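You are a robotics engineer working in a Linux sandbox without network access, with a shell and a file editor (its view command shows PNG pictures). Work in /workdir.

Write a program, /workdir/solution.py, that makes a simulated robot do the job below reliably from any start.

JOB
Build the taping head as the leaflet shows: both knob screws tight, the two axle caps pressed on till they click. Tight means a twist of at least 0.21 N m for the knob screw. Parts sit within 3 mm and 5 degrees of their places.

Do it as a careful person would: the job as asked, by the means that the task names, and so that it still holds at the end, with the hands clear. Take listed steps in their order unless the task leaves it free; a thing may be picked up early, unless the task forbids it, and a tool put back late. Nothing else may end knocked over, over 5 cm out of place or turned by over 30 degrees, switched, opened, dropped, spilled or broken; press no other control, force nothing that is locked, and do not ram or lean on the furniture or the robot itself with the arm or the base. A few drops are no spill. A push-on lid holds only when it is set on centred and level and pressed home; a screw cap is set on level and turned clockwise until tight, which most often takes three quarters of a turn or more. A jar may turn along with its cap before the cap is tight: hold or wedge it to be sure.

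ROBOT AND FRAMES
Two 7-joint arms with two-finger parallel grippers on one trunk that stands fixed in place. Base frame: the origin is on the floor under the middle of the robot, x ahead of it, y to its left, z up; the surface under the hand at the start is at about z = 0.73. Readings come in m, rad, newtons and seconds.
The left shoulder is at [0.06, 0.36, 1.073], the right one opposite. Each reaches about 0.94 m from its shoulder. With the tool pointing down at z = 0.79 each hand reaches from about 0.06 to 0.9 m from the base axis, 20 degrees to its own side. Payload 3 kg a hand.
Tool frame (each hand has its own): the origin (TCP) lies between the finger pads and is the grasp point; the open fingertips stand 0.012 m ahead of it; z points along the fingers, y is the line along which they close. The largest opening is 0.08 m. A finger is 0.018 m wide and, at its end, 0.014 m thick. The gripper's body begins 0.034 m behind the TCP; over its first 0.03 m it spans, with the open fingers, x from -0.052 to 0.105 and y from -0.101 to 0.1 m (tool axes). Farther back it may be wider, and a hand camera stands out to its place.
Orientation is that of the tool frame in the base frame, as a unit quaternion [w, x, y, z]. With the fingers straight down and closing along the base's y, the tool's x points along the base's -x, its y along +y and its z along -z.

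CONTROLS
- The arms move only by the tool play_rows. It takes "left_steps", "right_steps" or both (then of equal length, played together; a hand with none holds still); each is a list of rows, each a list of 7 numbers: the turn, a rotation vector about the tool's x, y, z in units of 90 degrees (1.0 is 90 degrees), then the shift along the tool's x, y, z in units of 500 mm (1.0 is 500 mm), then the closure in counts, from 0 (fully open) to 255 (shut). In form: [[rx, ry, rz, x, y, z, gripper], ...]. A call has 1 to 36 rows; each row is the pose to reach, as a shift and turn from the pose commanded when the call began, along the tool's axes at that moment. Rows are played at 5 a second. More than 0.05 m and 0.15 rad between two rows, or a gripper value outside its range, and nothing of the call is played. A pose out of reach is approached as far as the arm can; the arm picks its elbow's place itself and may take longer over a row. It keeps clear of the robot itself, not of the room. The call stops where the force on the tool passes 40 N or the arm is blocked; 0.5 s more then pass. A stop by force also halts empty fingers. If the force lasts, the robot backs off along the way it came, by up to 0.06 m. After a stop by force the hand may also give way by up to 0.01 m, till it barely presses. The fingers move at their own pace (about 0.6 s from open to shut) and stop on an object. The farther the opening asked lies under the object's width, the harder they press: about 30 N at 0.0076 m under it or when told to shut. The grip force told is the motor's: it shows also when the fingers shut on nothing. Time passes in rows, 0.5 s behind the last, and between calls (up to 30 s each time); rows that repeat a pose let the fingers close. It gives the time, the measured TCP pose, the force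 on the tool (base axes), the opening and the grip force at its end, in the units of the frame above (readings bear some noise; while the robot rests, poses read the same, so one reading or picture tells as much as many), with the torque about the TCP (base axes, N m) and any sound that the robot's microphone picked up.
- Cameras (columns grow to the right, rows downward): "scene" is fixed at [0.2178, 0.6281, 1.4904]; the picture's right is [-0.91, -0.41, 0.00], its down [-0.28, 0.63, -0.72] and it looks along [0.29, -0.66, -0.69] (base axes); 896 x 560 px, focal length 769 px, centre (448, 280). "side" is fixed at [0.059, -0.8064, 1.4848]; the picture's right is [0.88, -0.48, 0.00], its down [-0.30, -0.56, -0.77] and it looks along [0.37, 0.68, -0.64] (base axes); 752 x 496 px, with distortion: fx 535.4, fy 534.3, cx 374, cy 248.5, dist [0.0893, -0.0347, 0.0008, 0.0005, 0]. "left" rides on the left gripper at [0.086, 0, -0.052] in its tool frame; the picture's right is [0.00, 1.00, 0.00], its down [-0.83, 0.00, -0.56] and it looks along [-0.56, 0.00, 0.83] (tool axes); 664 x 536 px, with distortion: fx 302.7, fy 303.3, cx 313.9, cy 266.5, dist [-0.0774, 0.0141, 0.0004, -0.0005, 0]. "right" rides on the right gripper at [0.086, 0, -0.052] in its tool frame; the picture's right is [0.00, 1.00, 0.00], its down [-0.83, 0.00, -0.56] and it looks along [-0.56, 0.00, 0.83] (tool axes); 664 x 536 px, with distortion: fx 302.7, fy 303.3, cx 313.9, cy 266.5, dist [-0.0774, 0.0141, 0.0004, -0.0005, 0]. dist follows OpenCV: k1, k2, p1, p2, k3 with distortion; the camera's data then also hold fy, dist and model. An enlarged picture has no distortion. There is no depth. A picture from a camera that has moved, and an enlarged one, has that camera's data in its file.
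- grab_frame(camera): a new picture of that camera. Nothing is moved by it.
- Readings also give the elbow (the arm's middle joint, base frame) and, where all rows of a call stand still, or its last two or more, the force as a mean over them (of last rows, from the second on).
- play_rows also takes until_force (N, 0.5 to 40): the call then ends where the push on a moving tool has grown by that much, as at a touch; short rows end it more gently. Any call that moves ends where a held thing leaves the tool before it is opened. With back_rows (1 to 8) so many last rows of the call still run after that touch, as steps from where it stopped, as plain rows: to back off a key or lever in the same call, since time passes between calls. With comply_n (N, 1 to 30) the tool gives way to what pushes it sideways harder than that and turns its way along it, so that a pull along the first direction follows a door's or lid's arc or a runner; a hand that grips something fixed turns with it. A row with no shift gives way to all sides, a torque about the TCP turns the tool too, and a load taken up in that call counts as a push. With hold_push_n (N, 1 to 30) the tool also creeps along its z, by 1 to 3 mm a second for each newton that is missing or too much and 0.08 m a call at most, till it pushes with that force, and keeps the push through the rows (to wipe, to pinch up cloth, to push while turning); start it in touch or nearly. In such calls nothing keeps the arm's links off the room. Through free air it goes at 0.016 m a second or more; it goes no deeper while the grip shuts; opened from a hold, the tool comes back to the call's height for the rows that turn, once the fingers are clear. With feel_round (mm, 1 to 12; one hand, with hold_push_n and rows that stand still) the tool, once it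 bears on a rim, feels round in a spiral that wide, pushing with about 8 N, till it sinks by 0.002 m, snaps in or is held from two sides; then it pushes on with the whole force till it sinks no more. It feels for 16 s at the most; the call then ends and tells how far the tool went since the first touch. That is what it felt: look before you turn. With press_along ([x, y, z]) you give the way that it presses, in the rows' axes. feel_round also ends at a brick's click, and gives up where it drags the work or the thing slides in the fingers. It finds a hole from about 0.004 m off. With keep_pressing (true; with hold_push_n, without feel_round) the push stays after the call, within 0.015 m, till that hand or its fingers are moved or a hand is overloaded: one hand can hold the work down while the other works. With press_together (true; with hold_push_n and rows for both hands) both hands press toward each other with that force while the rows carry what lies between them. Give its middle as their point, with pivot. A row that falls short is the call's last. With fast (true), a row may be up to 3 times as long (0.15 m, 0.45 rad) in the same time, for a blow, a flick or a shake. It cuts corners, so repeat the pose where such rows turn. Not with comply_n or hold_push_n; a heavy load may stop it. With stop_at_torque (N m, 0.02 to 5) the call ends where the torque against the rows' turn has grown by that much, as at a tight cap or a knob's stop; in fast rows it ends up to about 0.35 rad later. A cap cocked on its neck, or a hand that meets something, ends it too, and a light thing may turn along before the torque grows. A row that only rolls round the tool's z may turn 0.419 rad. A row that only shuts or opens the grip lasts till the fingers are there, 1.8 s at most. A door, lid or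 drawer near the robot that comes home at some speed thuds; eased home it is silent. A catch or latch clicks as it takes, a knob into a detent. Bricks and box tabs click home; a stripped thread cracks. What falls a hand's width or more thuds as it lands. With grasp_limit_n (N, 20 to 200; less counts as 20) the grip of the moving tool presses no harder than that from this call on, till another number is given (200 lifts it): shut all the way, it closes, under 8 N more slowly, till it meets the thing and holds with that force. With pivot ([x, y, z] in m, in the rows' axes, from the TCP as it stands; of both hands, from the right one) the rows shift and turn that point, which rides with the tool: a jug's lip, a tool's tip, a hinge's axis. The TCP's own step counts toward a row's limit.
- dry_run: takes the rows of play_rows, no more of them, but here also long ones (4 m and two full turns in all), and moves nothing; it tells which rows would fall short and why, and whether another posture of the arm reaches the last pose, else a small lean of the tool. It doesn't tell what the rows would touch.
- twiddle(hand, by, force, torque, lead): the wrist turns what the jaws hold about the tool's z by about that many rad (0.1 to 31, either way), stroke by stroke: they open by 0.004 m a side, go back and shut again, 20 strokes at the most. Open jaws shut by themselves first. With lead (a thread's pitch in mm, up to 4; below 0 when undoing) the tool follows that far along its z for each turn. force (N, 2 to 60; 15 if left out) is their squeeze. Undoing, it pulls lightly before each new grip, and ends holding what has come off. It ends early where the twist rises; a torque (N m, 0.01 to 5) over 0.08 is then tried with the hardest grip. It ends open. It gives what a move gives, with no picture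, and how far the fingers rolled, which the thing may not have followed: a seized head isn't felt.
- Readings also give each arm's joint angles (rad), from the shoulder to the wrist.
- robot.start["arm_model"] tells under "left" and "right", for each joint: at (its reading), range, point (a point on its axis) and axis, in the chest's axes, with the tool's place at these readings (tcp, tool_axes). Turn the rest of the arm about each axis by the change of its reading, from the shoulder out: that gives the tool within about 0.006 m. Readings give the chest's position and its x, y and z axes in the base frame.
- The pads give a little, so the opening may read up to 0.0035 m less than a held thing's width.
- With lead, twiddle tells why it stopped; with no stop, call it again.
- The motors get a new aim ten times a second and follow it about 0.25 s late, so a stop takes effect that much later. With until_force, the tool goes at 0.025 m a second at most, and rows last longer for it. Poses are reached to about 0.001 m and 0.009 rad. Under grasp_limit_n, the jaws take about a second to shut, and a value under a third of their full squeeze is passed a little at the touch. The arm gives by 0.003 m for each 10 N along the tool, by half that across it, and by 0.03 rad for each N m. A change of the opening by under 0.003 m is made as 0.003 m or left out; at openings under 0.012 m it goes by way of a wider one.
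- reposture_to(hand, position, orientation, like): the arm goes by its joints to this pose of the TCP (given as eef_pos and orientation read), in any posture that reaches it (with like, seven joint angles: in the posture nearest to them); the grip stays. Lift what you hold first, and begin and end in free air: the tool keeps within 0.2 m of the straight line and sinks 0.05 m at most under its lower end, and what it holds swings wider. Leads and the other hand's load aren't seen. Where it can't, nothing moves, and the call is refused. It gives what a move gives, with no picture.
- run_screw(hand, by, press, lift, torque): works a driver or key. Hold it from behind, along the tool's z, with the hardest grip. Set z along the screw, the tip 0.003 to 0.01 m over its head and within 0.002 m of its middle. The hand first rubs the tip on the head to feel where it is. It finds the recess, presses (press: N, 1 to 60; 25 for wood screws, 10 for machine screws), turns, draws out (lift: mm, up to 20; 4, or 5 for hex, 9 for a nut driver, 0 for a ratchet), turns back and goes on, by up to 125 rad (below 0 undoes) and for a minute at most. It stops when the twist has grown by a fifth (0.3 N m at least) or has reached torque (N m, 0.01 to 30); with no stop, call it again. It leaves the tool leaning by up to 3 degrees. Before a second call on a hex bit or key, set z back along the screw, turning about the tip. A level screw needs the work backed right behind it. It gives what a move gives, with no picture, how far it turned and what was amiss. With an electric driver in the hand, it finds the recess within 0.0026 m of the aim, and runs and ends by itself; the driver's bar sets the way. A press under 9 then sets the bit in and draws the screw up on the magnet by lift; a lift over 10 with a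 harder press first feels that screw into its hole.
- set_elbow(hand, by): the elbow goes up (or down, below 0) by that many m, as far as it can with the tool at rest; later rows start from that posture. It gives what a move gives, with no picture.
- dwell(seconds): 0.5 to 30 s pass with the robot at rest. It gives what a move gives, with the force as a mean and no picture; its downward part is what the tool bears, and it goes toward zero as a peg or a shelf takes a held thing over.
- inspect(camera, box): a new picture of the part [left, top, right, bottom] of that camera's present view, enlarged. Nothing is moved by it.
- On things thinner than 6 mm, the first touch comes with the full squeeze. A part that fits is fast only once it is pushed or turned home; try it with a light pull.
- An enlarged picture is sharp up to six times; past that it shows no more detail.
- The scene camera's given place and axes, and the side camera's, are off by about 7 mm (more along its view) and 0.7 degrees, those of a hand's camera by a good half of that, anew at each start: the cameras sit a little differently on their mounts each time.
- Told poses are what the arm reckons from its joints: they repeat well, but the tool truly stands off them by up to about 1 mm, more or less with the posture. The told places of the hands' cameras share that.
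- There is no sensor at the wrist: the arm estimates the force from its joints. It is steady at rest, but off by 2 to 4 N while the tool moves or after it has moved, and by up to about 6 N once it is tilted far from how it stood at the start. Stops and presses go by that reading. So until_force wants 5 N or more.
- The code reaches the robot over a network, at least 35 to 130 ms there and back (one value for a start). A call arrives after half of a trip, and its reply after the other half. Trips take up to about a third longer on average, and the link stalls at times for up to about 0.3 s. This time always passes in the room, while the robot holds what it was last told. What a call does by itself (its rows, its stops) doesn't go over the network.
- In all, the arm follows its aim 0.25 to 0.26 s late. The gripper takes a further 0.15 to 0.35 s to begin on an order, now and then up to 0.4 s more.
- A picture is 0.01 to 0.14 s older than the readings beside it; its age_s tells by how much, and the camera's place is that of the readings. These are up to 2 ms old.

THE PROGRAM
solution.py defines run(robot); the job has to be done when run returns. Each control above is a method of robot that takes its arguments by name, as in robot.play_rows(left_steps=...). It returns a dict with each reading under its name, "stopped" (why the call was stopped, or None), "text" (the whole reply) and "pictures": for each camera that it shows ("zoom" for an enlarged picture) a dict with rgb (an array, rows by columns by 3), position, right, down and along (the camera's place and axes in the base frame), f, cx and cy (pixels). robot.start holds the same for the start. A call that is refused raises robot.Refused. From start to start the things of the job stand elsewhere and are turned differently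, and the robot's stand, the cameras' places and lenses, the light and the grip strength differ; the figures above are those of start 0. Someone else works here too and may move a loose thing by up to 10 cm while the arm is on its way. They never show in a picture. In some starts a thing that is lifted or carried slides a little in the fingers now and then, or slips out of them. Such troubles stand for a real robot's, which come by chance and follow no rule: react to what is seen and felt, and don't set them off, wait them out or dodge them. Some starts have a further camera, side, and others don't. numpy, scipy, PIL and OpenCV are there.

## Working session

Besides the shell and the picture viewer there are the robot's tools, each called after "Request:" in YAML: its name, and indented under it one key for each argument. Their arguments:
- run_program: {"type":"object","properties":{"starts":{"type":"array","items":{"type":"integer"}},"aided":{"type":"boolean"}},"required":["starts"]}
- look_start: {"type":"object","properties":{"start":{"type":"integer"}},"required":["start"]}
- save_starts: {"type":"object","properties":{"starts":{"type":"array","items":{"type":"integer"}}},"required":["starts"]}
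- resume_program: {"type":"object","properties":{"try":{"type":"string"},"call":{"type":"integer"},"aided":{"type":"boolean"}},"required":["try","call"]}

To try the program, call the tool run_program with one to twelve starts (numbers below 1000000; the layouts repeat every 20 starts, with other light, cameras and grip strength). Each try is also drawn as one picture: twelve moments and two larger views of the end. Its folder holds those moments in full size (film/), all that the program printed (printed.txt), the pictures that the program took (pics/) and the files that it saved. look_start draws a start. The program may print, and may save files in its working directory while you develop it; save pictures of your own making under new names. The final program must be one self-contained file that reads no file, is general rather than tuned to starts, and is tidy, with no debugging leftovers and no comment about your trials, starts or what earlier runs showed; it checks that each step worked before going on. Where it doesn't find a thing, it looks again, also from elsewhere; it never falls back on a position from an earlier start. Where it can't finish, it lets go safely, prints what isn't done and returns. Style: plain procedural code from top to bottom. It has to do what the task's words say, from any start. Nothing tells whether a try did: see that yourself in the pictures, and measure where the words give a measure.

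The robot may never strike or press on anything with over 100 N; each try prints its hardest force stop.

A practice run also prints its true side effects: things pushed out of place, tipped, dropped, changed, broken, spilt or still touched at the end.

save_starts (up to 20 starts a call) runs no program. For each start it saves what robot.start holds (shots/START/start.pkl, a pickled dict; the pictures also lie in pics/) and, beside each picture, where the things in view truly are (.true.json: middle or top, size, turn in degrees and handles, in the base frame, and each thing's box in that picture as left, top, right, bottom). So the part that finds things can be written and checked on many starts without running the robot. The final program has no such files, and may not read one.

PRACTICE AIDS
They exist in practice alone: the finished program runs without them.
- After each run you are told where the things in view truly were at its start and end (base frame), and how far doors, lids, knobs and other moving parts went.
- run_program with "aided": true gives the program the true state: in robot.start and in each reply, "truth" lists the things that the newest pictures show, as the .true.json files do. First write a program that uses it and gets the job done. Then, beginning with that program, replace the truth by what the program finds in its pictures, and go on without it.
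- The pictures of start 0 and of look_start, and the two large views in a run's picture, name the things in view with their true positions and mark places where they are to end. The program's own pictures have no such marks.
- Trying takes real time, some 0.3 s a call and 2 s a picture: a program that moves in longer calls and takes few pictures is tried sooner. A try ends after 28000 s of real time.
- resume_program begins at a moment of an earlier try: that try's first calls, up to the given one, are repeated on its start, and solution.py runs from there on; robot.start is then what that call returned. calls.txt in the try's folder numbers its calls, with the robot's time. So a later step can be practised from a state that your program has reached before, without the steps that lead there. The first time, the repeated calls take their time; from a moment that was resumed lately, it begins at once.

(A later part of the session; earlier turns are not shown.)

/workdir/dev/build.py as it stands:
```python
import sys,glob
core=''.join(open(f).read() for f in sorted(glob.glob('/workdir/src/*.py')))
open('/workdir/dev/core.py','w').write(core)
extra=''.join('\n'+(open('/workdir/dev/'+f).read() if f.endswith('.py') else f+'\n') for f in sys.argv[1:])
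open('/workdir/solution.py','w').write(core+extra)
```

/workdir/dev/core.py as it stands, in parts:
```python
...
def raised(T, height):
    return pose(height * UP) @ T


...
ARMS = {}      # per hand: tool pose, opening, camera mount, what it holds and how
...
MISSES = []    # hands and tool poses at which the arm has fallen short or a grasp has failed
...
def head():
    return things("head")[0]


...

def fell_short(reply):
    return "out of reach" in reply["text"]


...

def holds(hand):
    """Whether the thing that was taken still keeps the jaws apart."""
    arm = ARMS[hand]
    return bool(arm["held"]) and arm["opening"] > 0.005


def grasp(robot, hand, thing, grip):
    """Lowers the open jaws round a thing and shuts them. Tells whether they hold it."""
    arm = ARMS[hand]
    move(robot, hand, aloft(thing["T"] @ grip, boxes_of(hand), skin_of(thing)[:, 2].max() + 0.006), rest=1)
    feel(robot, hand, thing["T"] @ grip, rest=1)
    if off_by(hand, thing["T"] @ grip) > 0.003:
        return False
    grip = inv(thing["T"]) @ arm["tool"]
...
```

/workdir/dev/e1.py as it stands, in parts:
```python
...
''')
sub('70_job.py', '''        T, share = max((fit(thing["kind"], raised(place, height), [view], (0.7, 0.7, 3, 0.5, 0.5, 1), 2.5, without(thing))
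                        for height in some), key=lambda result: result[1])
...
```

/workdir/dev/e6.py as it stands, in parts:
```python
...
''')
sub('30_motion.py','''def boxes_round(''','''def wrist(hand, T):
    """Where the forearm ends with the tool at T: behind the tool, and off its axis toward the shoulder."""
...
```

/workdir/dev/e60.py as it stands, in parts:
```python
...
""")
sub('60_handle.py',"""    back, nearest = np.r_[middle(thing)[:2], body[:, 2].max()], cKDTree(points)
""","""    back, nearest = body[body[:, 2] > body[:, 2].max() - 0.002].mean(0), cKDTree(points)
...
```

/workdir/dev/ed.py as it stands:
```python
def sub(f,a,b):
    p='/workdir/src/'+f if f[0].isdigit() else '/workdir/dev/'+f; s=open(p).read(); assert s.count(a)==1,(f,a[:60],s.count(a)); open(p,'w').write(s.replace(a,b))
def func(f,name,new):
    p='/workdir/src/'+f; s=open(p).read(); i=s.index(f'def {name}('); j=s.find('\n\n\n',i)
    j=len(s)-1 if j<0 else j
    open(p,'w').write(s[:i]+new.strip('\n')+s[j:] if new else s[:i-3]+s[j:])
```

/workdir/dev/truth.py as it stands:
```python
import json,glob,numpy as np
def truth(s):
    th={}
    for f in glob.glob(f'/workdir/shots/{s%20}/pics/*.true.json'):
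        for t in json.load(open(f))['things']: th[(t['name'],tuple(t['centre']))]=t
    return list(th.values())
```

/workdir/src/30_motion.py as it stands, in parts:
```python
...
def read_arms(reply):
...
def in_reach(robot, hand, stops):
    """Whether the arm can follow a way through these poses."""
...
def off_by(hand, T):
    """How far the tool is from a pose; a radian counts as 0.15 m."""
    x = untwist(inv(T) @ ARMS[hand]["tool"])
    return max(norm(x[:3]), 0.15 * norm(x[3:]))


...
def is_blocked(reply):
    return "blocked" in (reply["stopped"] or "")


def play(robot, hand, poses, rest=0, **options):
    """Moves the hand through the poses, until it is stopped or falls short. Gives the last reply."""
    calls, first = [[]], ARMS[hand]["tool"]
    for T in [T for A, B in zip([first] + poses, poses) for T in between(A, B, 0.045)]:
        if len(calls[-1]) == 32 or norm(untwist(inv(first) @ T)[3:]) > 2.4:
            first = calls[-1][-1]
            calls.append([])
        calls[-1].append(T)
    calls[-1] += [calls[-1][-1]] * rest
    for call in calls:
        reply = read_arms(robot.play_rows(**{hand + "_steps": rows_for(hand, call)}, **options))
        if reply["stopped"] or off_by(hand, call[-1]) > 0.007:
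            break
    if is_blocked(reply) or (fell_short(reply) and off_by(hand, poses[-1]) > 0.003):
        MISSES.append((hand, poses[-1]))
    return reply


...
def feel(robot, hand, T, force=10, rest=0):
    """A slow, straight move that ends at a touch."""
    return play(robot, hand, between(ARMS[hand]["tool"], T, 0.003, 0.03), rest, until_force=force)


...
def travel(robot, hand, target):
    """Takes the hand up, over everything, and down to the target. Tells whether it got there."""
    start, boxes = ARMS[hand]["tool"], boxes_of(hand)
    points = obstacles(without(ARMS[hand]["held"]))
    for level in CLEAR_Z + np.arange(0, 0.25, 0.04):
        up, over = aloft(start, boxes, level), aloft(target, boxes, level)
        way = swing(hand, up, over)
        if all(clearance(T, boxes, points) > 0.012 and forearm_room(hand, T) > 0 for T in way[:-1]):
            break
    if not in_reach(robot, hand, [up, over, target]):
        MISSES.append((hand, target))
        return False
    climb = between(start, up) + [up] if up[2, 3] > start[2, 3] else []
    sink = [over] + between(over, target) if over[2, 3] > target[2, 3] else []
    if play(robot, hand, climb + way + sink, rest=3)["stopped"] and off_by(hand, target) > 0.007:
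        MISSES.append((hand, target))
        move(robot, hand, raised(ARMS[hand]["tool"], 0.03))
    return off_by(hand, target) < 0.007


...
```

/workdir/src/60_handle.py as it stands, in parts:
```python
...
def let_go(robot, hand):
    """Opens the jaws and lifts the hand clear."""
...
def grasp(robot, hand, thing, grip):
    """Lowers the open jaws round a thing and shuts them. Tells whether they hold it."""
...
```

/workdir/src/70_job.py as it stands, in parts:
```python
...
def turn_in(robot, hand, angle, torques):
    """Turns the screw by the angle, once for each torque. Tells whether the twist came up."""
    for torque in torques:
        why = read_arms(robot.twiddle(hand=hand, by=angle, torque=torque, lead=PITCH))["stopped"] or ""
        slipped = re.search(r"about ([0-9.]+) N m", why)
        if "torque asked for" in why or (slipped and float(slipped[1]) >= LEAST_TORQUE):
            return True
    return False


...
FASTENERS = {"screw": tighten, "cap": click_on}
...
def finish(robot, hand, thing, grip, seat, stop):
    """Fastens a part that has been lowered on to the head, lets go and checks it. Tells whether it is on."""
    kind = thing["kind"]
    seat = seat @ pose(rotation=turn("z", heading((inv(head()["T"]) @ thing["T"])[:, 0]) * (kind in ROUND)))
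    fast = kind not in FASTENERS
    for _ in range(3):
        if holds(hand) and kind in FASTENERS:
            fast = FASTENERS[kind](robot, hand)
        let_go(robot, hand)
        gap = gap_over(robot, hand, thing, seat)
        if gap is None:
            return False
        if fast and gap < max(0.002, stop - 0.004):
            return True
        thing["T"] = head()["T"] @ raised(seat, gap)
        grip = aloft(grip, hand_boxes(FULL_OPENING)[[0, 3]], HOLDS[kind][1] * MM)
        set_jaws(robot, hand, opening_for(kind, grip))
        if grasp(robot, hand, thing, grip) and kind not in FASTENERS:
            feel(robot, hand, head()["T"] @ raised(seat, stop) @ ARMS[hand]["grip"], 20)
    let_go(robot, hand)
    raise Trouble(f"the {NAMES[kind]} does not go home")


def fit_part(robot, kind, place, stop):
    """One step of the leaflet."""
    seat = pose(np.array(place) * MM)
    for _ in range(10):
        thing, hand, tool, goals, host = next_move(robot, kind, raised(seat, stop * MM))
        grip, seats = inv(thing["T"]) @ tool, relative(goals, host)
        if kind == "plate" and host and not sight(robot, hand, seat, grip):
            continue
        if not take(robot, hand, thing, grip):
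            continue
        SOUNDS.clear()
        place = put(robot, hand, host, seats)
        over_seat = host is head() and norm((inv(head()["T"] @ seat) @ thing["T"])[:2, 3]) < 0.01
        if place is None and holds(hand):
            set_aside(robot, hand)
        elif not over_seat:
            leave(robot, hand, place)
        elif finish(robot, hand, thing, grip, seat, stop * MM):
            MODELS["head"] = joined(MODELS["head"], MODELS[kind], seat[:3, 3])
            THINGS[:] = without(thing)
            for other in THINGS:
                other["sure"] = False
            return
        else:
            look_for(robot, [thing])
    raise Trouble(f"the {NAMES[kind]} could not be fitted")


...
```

```bash
cd /workdir; for s in 179 167; do f=$(ls -d runs/046_start$s*); echo "== $s"; grep -v "fit gone\|FOREARM\|dry " $f/log.txt | tail -22 | cut -c1-230; done; cat dev/t46.py | head -60; cat dev/h.py | head -60
```

```text
== 179
[796 1332s] < leave = None cpu5.0
[798 1332s] < next_move = (screw@[ 0.534 -0.374  0.766], right, [ 0.5336 -0.3741  0.7815]y39t0.1, ([ 0.5029 -0.151   0.8075]y-90t0.1), head@[ 0.455 -0.053  0.787]) cpu0.0
[798 1332s] > take  right screw@[ 0.534 -0.374  0.766] [0.    0.    0.033]y0t0.0
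[803 1335s]  fit measure_thing screw share 0.99 n88 d[ 0.2  0.  -0. ] r[-0.  -0.   1.9]
[805 1337s]  fit measure_thing screw share 1.00 n82 d[ 0.3  0.  -0.3] r[-0.   0.   2.1]
[807 1340s]   play_rows {'until_force': 10} |  | F [-0.7, 0.4, -1.1] M [0.01, -0.19, 0.01] gap 0.0394 z 0.7817
[808 1342s]  < grasp = True cpu0.0
[809 1345s] < take = True cpu0.2
[814 1352s] play_rows {'until_force': 10} |  | F [0.0, 1.3, -1.4] M [-0.11, -0.28, 0.08] gap 0.0266 z 0.776
[814 1352s] FORCED DROP at foot screw
[816 1357s] > look_for  (screw@[ 0.655 -0.243  0.762])
[826 1373s]  find screw ['[ 0.654 -0.242  0.749] 0.77/1.23 t5', '[ 0.655 -0.242  0.749] 0.67/1.11 t7', '[ 0.664 -0.229  0.744] 0.36/1.00 t90', '[ 0.662 -0.253  0.74 ] 0.33/0.99 t65', '[ 0.528 -0.383  0.745] 0.36/0.96 t8']
[826 1373s]     truly [([0.408, 0.044, 0.821], 0), ([0.656, -0.245, 0.747], 0)]
[829 1384s]   fit measure_thing screw share 0.94 n89 d[ 0.4 -1.2 -0.2] r[-3.5 -2.1  1.3]
[829 1384s]  < confirmed = (screw@[ 0.655 -0.244  0.749]) cpu0.1
[829 1384s] < look_for = None cpu5.9
[829 1384s] FORCED gap to board 3.7 tilt 1
[829 1384s]  > rake  screw@[ 0.655 -0.244  0.749]
[829 1384s]  < rake = False cpu0.0
[829 1384s]  > shift_head  screw@[ 0.655 -0.244  0.749]
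[829 1384s]  < shift_head = False cpu1.7
[831 1390s] end
== 167
[114 184s]  < grasp = True cpu0.0
[115 187s] < take = True cpu0.3
[119 191s] set_elbow {'hand': 'right', 'by': 0.3} | right hand out of reach, approached as far as the arm can: row 1 | F [0.8, 0.2, 0.0] M [-0.35, 0.16, -0.12] gap 0.0148 z 0.8867
[119 191s] HOVER right True 0.017 [ 0.6624 -0.1077  0.7583]y-204t26.7
[121 195s] play_rows {'until_force': 10} |  | F [-1.0, 1.0, 2.5] M [-0.26, 0.17, -0.07] gap 0.0148 z 0.7588
[121 195s] FORCED DROP at foot lower bush
[123 200s] > look_for  (lower bush@[ 0.666 -0.106  0.75 ])
[133 218s]  find lower bush ['[ 0.658 -0.106  0.739] 0.78/1.67 t0', '[ 0.658 -0.106  0.74 ] 0.77/1.46 t1', '[ 0.658 -0.106  0.726] 0.78/1.25 t177', '[ 0.655 -0.106  0.741] 0.40/1.07 t119', '[ 0.658 -0.106  0.739] 0.40/1.07 t180']
[133 218s]     truly [([0.658, -0.106, 0.739], 0), ([0.333, 0.144, 0.739], 180)]
[136 227s]   fit measure_thing lower bush share 0.98 n187 d[ 0.3 -0.1  0.4] r[-0.  -0.  -0.1]
[136 227s]  < confirmed = (lower bush@[ 0.658 -0.106  0.739]) cpu0.1
[136 227s] < look_for = None cpu4.6
[136 227s] FORCED gap to board 4.7 tilt 0
[136 227s]  > rake  lower bush@[ 0.658 -0.106  0.739]
[136 227s]   approach None
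[136 227s]   approach None
[136 227s]   approach None
[136 227s]   approach None
[136 227s]  < rake = False cpu0.6
[136 227s]  > shift_head  lower bush@[ 0.658 -0.106  0.739]
[136 227s]  < shift_head = False cpu0.0
[138 235s] end
from h import *
def fake(robot,ways,opening,points):
    boxes=hand_boxes(opening); t0=time.time()
    rooms=[max(room_cost(tool,boxes,points) for tool in way) for way in ways]
    L=list(itertools.product((1,-1),range(0,360,20),(10,20,30,40)))
    ch=[(round(float(room+arm_cost(hand,way).max()),1),hand[0],L[i]) for i,(room,way) in enumerate(zip(rooms,ways)) for hand in HANDS if room<np.inf and lowest(way,boxes).min()>TABLE_Z+MM]
    print('  away',((ways[0][-1]-ways[0][0])[:2,3]/0.036).round(2),len(ch),sorted(ch)[:4],round(time.time()-t0,1))
core.approach=fake
for run,kind in (('037_start171','chute'),('037_start162','cap'),('037_start167','lower bush')):
    restore(run,99); t=things(kind)[0]; print(run); t.pop('strokes'); rake(None,t)
import sys,glob,pickle,time; sys.path.insert(0,'/workdir/dev')
import core; from core import *
from truth import truth
np.set_printoptions(precision=3,suppress=True,linewidth=170)
KIND={'head frame':'frame','spacer sleeve':'sleeve','guide roller':'guide','wiper roller':'wiper','press roller':'press','flanged bush':'lower bush','tape chute':'chute','cover plate':'plate','knob screw':'screw','axle cap':'cap'}
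def load(s,run=None):
    L=pickle.load(open(sorted(glob.glob(f'/workdir/runs/{run or "0[01][019]"}_start{s}/log.pkl'))[-1],'rb'))
    ARMS.clear(); THINGS.clear()
    for h in HANDS: ARMS[h]={'mount':CAMERA_ON_TOOL,'held':None}
    return [dict(make_view(p['hand'],p,p['gap']),tag=p['tag']) for p in L]
def overlay(view,things,scale=1):
    im=np.clip(view['image'][:,:,::-1],0,255).astype(np.uint8); im=cv2.resize(im,None,fx=scale,fy=scale,interpolation=cv2.INTER_CUBIC)
    for t in things:
        e=visible_edges(t['kind'],t['T'],view,[o for o in things if o is not t])
        for u,v in project(view,carry(t['T'],e[:,:3])): cv2.circle(im,(int(((u+.5)*scale-.5)*16),int(((v+.5)*scale-.5)*16)),12,(255,0,255),-1,cv2.LINE_AA,4)
    return im
def sheet(ims,cols,name='/workdir/dev/v.png',sc=1):
    ims=list(ims)
    while len(ims)%cols: ims.append(np.zeros_like(ims[0]))
    o=np.vstack([np.hstack(ims[i:i+cols]) for i in range(0,len(ims),cols)])
    cv2.imwrite(name,cv2.resize(o,None,fx=sc,fy=sc,interpolation=cv2.INTER_AREA))
import json,os
def restore(run,i):
    a,t,tb,MODELS['head'],n=pickle.load(open(f'/workdir/runs/{run}/state{i}.pkl','rb'))
    ARMS.clear(); ARMS.update(a); THINGS[:]=t; TABLE.update(tb); m=MODELS['head']; MODELS['head']=bounded(m['edges'],m['planes'],m['skin'])
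def pics(run,lo,hi,hand=None,gap=0.08):
    out=[]
    for f in sorted(glob.glob(f'/workdir/runs/{run}/pics/*.png'),key=lambda f:int(os.path.basename(f).split('_')[0])):
        n,c=os.path.basename(f)[:-4].split('_')[:2]
        if lo<=int(n)<=hi and (c in HANDS or (c=='zoom' and hand)):
            p=json.load(open(f[:-4]+'.json')); p['rgb']=cv2.imread(f)[:,:,::-1]
            out.append(dict(make_view(c if c in HANDS else hand,p,gap),n=int(n)))
    return out
```

```bash
cd /workdir/dev; cp -r ../src src_046; cat ed.py; python - <<'E'
from ed import *
sub('30_motion','''def fell_short(reply):''','''def holds(hand):
    """Whether the thing that was taken still keeps the jaws apart."""
    arm = ARMS[hand]
    return bool(arm["held"]) and arm["opening"] > 0.005


def note_miss(hand, T):
    """Remembers a pose that the arm did not get to, unless it stopped because its load slipped out."""
    if holds(hand) or not ARMS[hand]["held"]:
        MISSES.append((hand, T))


def fell_short(reply):''')
E
```

```text
def sub(f,a,b):
    p='/workdir/src/'+f if f[0].isdigit() else '/workdir/dev/'+f; s=open(p).read(); assert s.count(a)==1,(f,a[:60],s.count(a)); open(p,'w').write(s.replace(a,b))
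def func(f,name,new):
    p='/workdir/src/'+f; s=open(p).read(); i=s.index(f'def {name}('); j=s.find('\n\n\n',i)
    j=len(s)-1 if j<0 else j
    open(p,'w').write(s[:i]+new.strip('\n')+s[j:] if new else s[:i-3]+s[j:])Traceback (most recent call last):
  File "<stdin>", line 2, in <module>
  File "/workdir/dev/ed.py", line 2, in sub
    p='/workdir/src/'+f if f[0].isdigit() else '/workdir/dev/'+f; s=open(p).read(); assert s.count(a)==1,(f,a[:60],s.count(a)); open(p,'w').write(s.replace(a,b))
                                                                    ~~~~^^^
FileNotFoundError: [Errno 2] No such file or directory: '/workdir/src/30_motion'
```

```bash
cd /workdir/dev; python - <<'E'
from ed import *
M='30_motion.py'
sub(M,'''def fell_short(reply):''','''def holds(hand):
    """Whether the thing that was taken still keeps the jaws apart."""
    arm = ARMS[hand]
    return bool(arm["held"]) and arm["opening"] > 0.005


def note_miss(hand, T):
    """Remembers a pose that the arm did not get to, unless it stopped because its load slipped out."""
    if holds(hand) or not ARMS[hand]["held"]:
        MISSES.append((hand, T))


def fell_short(reply):''')
func('60_handle.py','holds','')
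sub(M,'''    if is_blocked(reply) or (fell_short(reply) and off_by(hand, poses[-1]) > 0.003):
        MISSES.append((hand, poses[-1]))
''','''    if "left the tool" in (reply["stopped"] or ""):
        read_arms(robot.dwell(seconds=1))  # the jaws are still closing on nothing
    if is_blocked(reply) or (fell_short(reply) and off_by(hand, poses[-1]) > 0.003):
        note_miss(hand, poses[-1])
''')
sub(M,'''    if not in_reach(robot, hand, [up, over, target]):
        MISSES.append((hand, target))''','''    if not in_reach(robot, hand, [up, over, target]):
        note_miss(hand, target)''')
sub(M,'''off_by(hand, target) > 0.007:
        MISSES.append((hand, target))''','''off_by(hand, target) > 0.007:
        note_miss(hand, target)''')
sub(M,'''            return True
    MISSES.append((hand, T))
    return False''','''            return True
    note_miss(hand, T)
    return False''')
J='70_job.py'
sub(J,'''        if grasp(robot, hand, thing, grip) and kind not in FASTENERS:
            feel(robot, hand, head()["T"] @ raised(seat, stop) @ ARMS[hand]["grip"], 20)
''','''        if grasp(robot, hand, thing, grip) and kind not in FASTENERS:
            feel(robot, hand, head()["T"] @ raised(seat, stop) @ ARMS[hand]["grip"], 20)
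        elif ARMS[hand]["held"] and not holds(hand):
            let_go(robot, hand)
            return False
''')
sub(J,"for _ in range(10):\n        thing, hand","for _ in range(24):\n        thing, hand")
E
grep -n "def follow" -A12 ../src/*.py; grep -n "def look(" -A32 ../src/20_vision.py; head -c 300 ../src/60_handle.py; diff -r ../src src_046
```

```text
../src/10_base.py:265:def follow():
../src/10_base.py-266-    """Lets held things follow the hand."""
../src/10_base.py-267-    for arm in ARMS.values():
../src/10_base.py-268-        if arm["held"]:
../src/10_base.py-269-            arm["held"]["T"] = arm["tool"] @ inv(arm["grip"])
../src/10_base.py-270-
../src/10_base.py-271-
../src/10_base.py-272-def skin_of(thing):
../src/10_base.py-273-    return carry(thing["T"], MODELS[thing["kind"]]["skin"])
../src/10_base.py-274-
../src/10_base.py-275-
../src/10_base.py-276-def middle(thing):
../src/10_base.py-277-    return carry(thing["T"], MODELS[thing["kind"]]["middle"])
52:def look(robot, hand, points=None, margin=0.012):
53-    """A picture from the hand's camera, enlarged on the points if any are given."""
54-    arm = ARMS[hand]
55-    if points is None:
56-        picture = robot.grab_frame(camera=hand)["pictures"][hand]
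57-    else:
58-        picture = robot.inspect(camera=hand, box=zoom_box(hand, points, margin))["pictures"]["zoom"]
59-    view = make_view(hand, picture, arm["opening"])
60-    arm["trim"] = inv(arm["told"]) @ view["tool"]
61-    arm["tool"] = view["tool"]
62-    follow()
63-    if arm["held"]:
64-        view["load"] = arm["held"], dict(arm["held"])
65-    return view
66-
67-
68-# ------------------------------------------------------------ edge fitting
69-
70-def behind(points, eye, bodies, slack=0.3 * MM):
71-    """Which points are hidden from the eye by one of the convex bodies."""
72-    hidden = np.zeros(len(points), bool)
73-    for planes in bodies:
74-        a = points @ planes[:, :3].T - planes[:, 3] + slack
75-        b = planes[:, :3] @ eye - planes[:, 3] + slack
76-        t = a / np.where(a == b, 1e-12, a - b)
77-        enters = np.where((a > 0) & (b <= 0), t, 0).max(1)
78-        leaves = np.where((a <= 0) & (b > 0), t, 1).min(1)
79-        hidden |= (enters < leaves) & ~((a > 0) & (b > 0)).any(1)
80-    return hidden
81-
82-
83-def covered(points, view, others):
84-    """Which points the fingers or other things hide, or the picture leaves out."""


# ---------------------------------------------------------------- handling

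def rise(robot, hand):
    """Lifts the hand straight up; an arm too folded or too stretched for that takes it up at a slant."""
    start = ARMS[hand]["tool"]
    top = aloft(start, boxes_of(hand))
    if fell_short(playdiff -r ../src/30_motion.py src_046/30_motion.py
174,185d173
< def holds(hand):
<     """Whether the thing that was taken still keeps the jaws apart."""
<     arm = ARMS[hand]
<     return bool(arm["held"]) and arm["opening"] > 0.005
< 
< 
< def note_miss(hand, T):
<     """Remembers a pose that the arm did not get to, unless it stopped because its load slipped out."""
<     if holds(hand) or not ARMS[hand]["held"]:
<         MISSES.append((hand, T))
< 
< 
207,208d194
<     if "left the tool" in (reply["stopped"] or ""):
<         read_arms(robot.dwell(seconds=1))  # the jaws are still closing on nothing
210c196
<         note_miss(hand, poses[-1])
---
>         MISSES.append((hand, poses[-1]))
239c225
<         note_miss(hand, target)
---
>         MISSES.append((hand, target))
244c230
<         note_miss(hand, target)
---
>         MISSES.append((hand, target))
256c242
<     note_miss(hand, T)
---
>     MISSES.append((hand, T))
diff -r ../src/60_handle.py src_046/60_handle.py
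24a25,30
> def holds(hand):
>     """Whether the thing that was taken still keeps the jaws apart."""
>     arm = ARMS[hand]
>     return bool(arm["held"]) and arm["opening"] > 0.005
> 
> 
diff -r ../src/70_job.py src_046/70_job.py
76,78d75
<         elif ARMS[hand]["held"] and not holds(hand):
<             let_go(robot, hand)
<             return False
86c83
<     for _ in range(24):
---
>     for _ in range(10):
```

```bash
cd /workdir/dev; python build.py w.py 'MAX_CALLS=2400' && python -c "import sys; sys.path.insert(0,'/workdir/dev'); import core" && awk 'length>120' ../src/*.py
```

```text
(no output)
```

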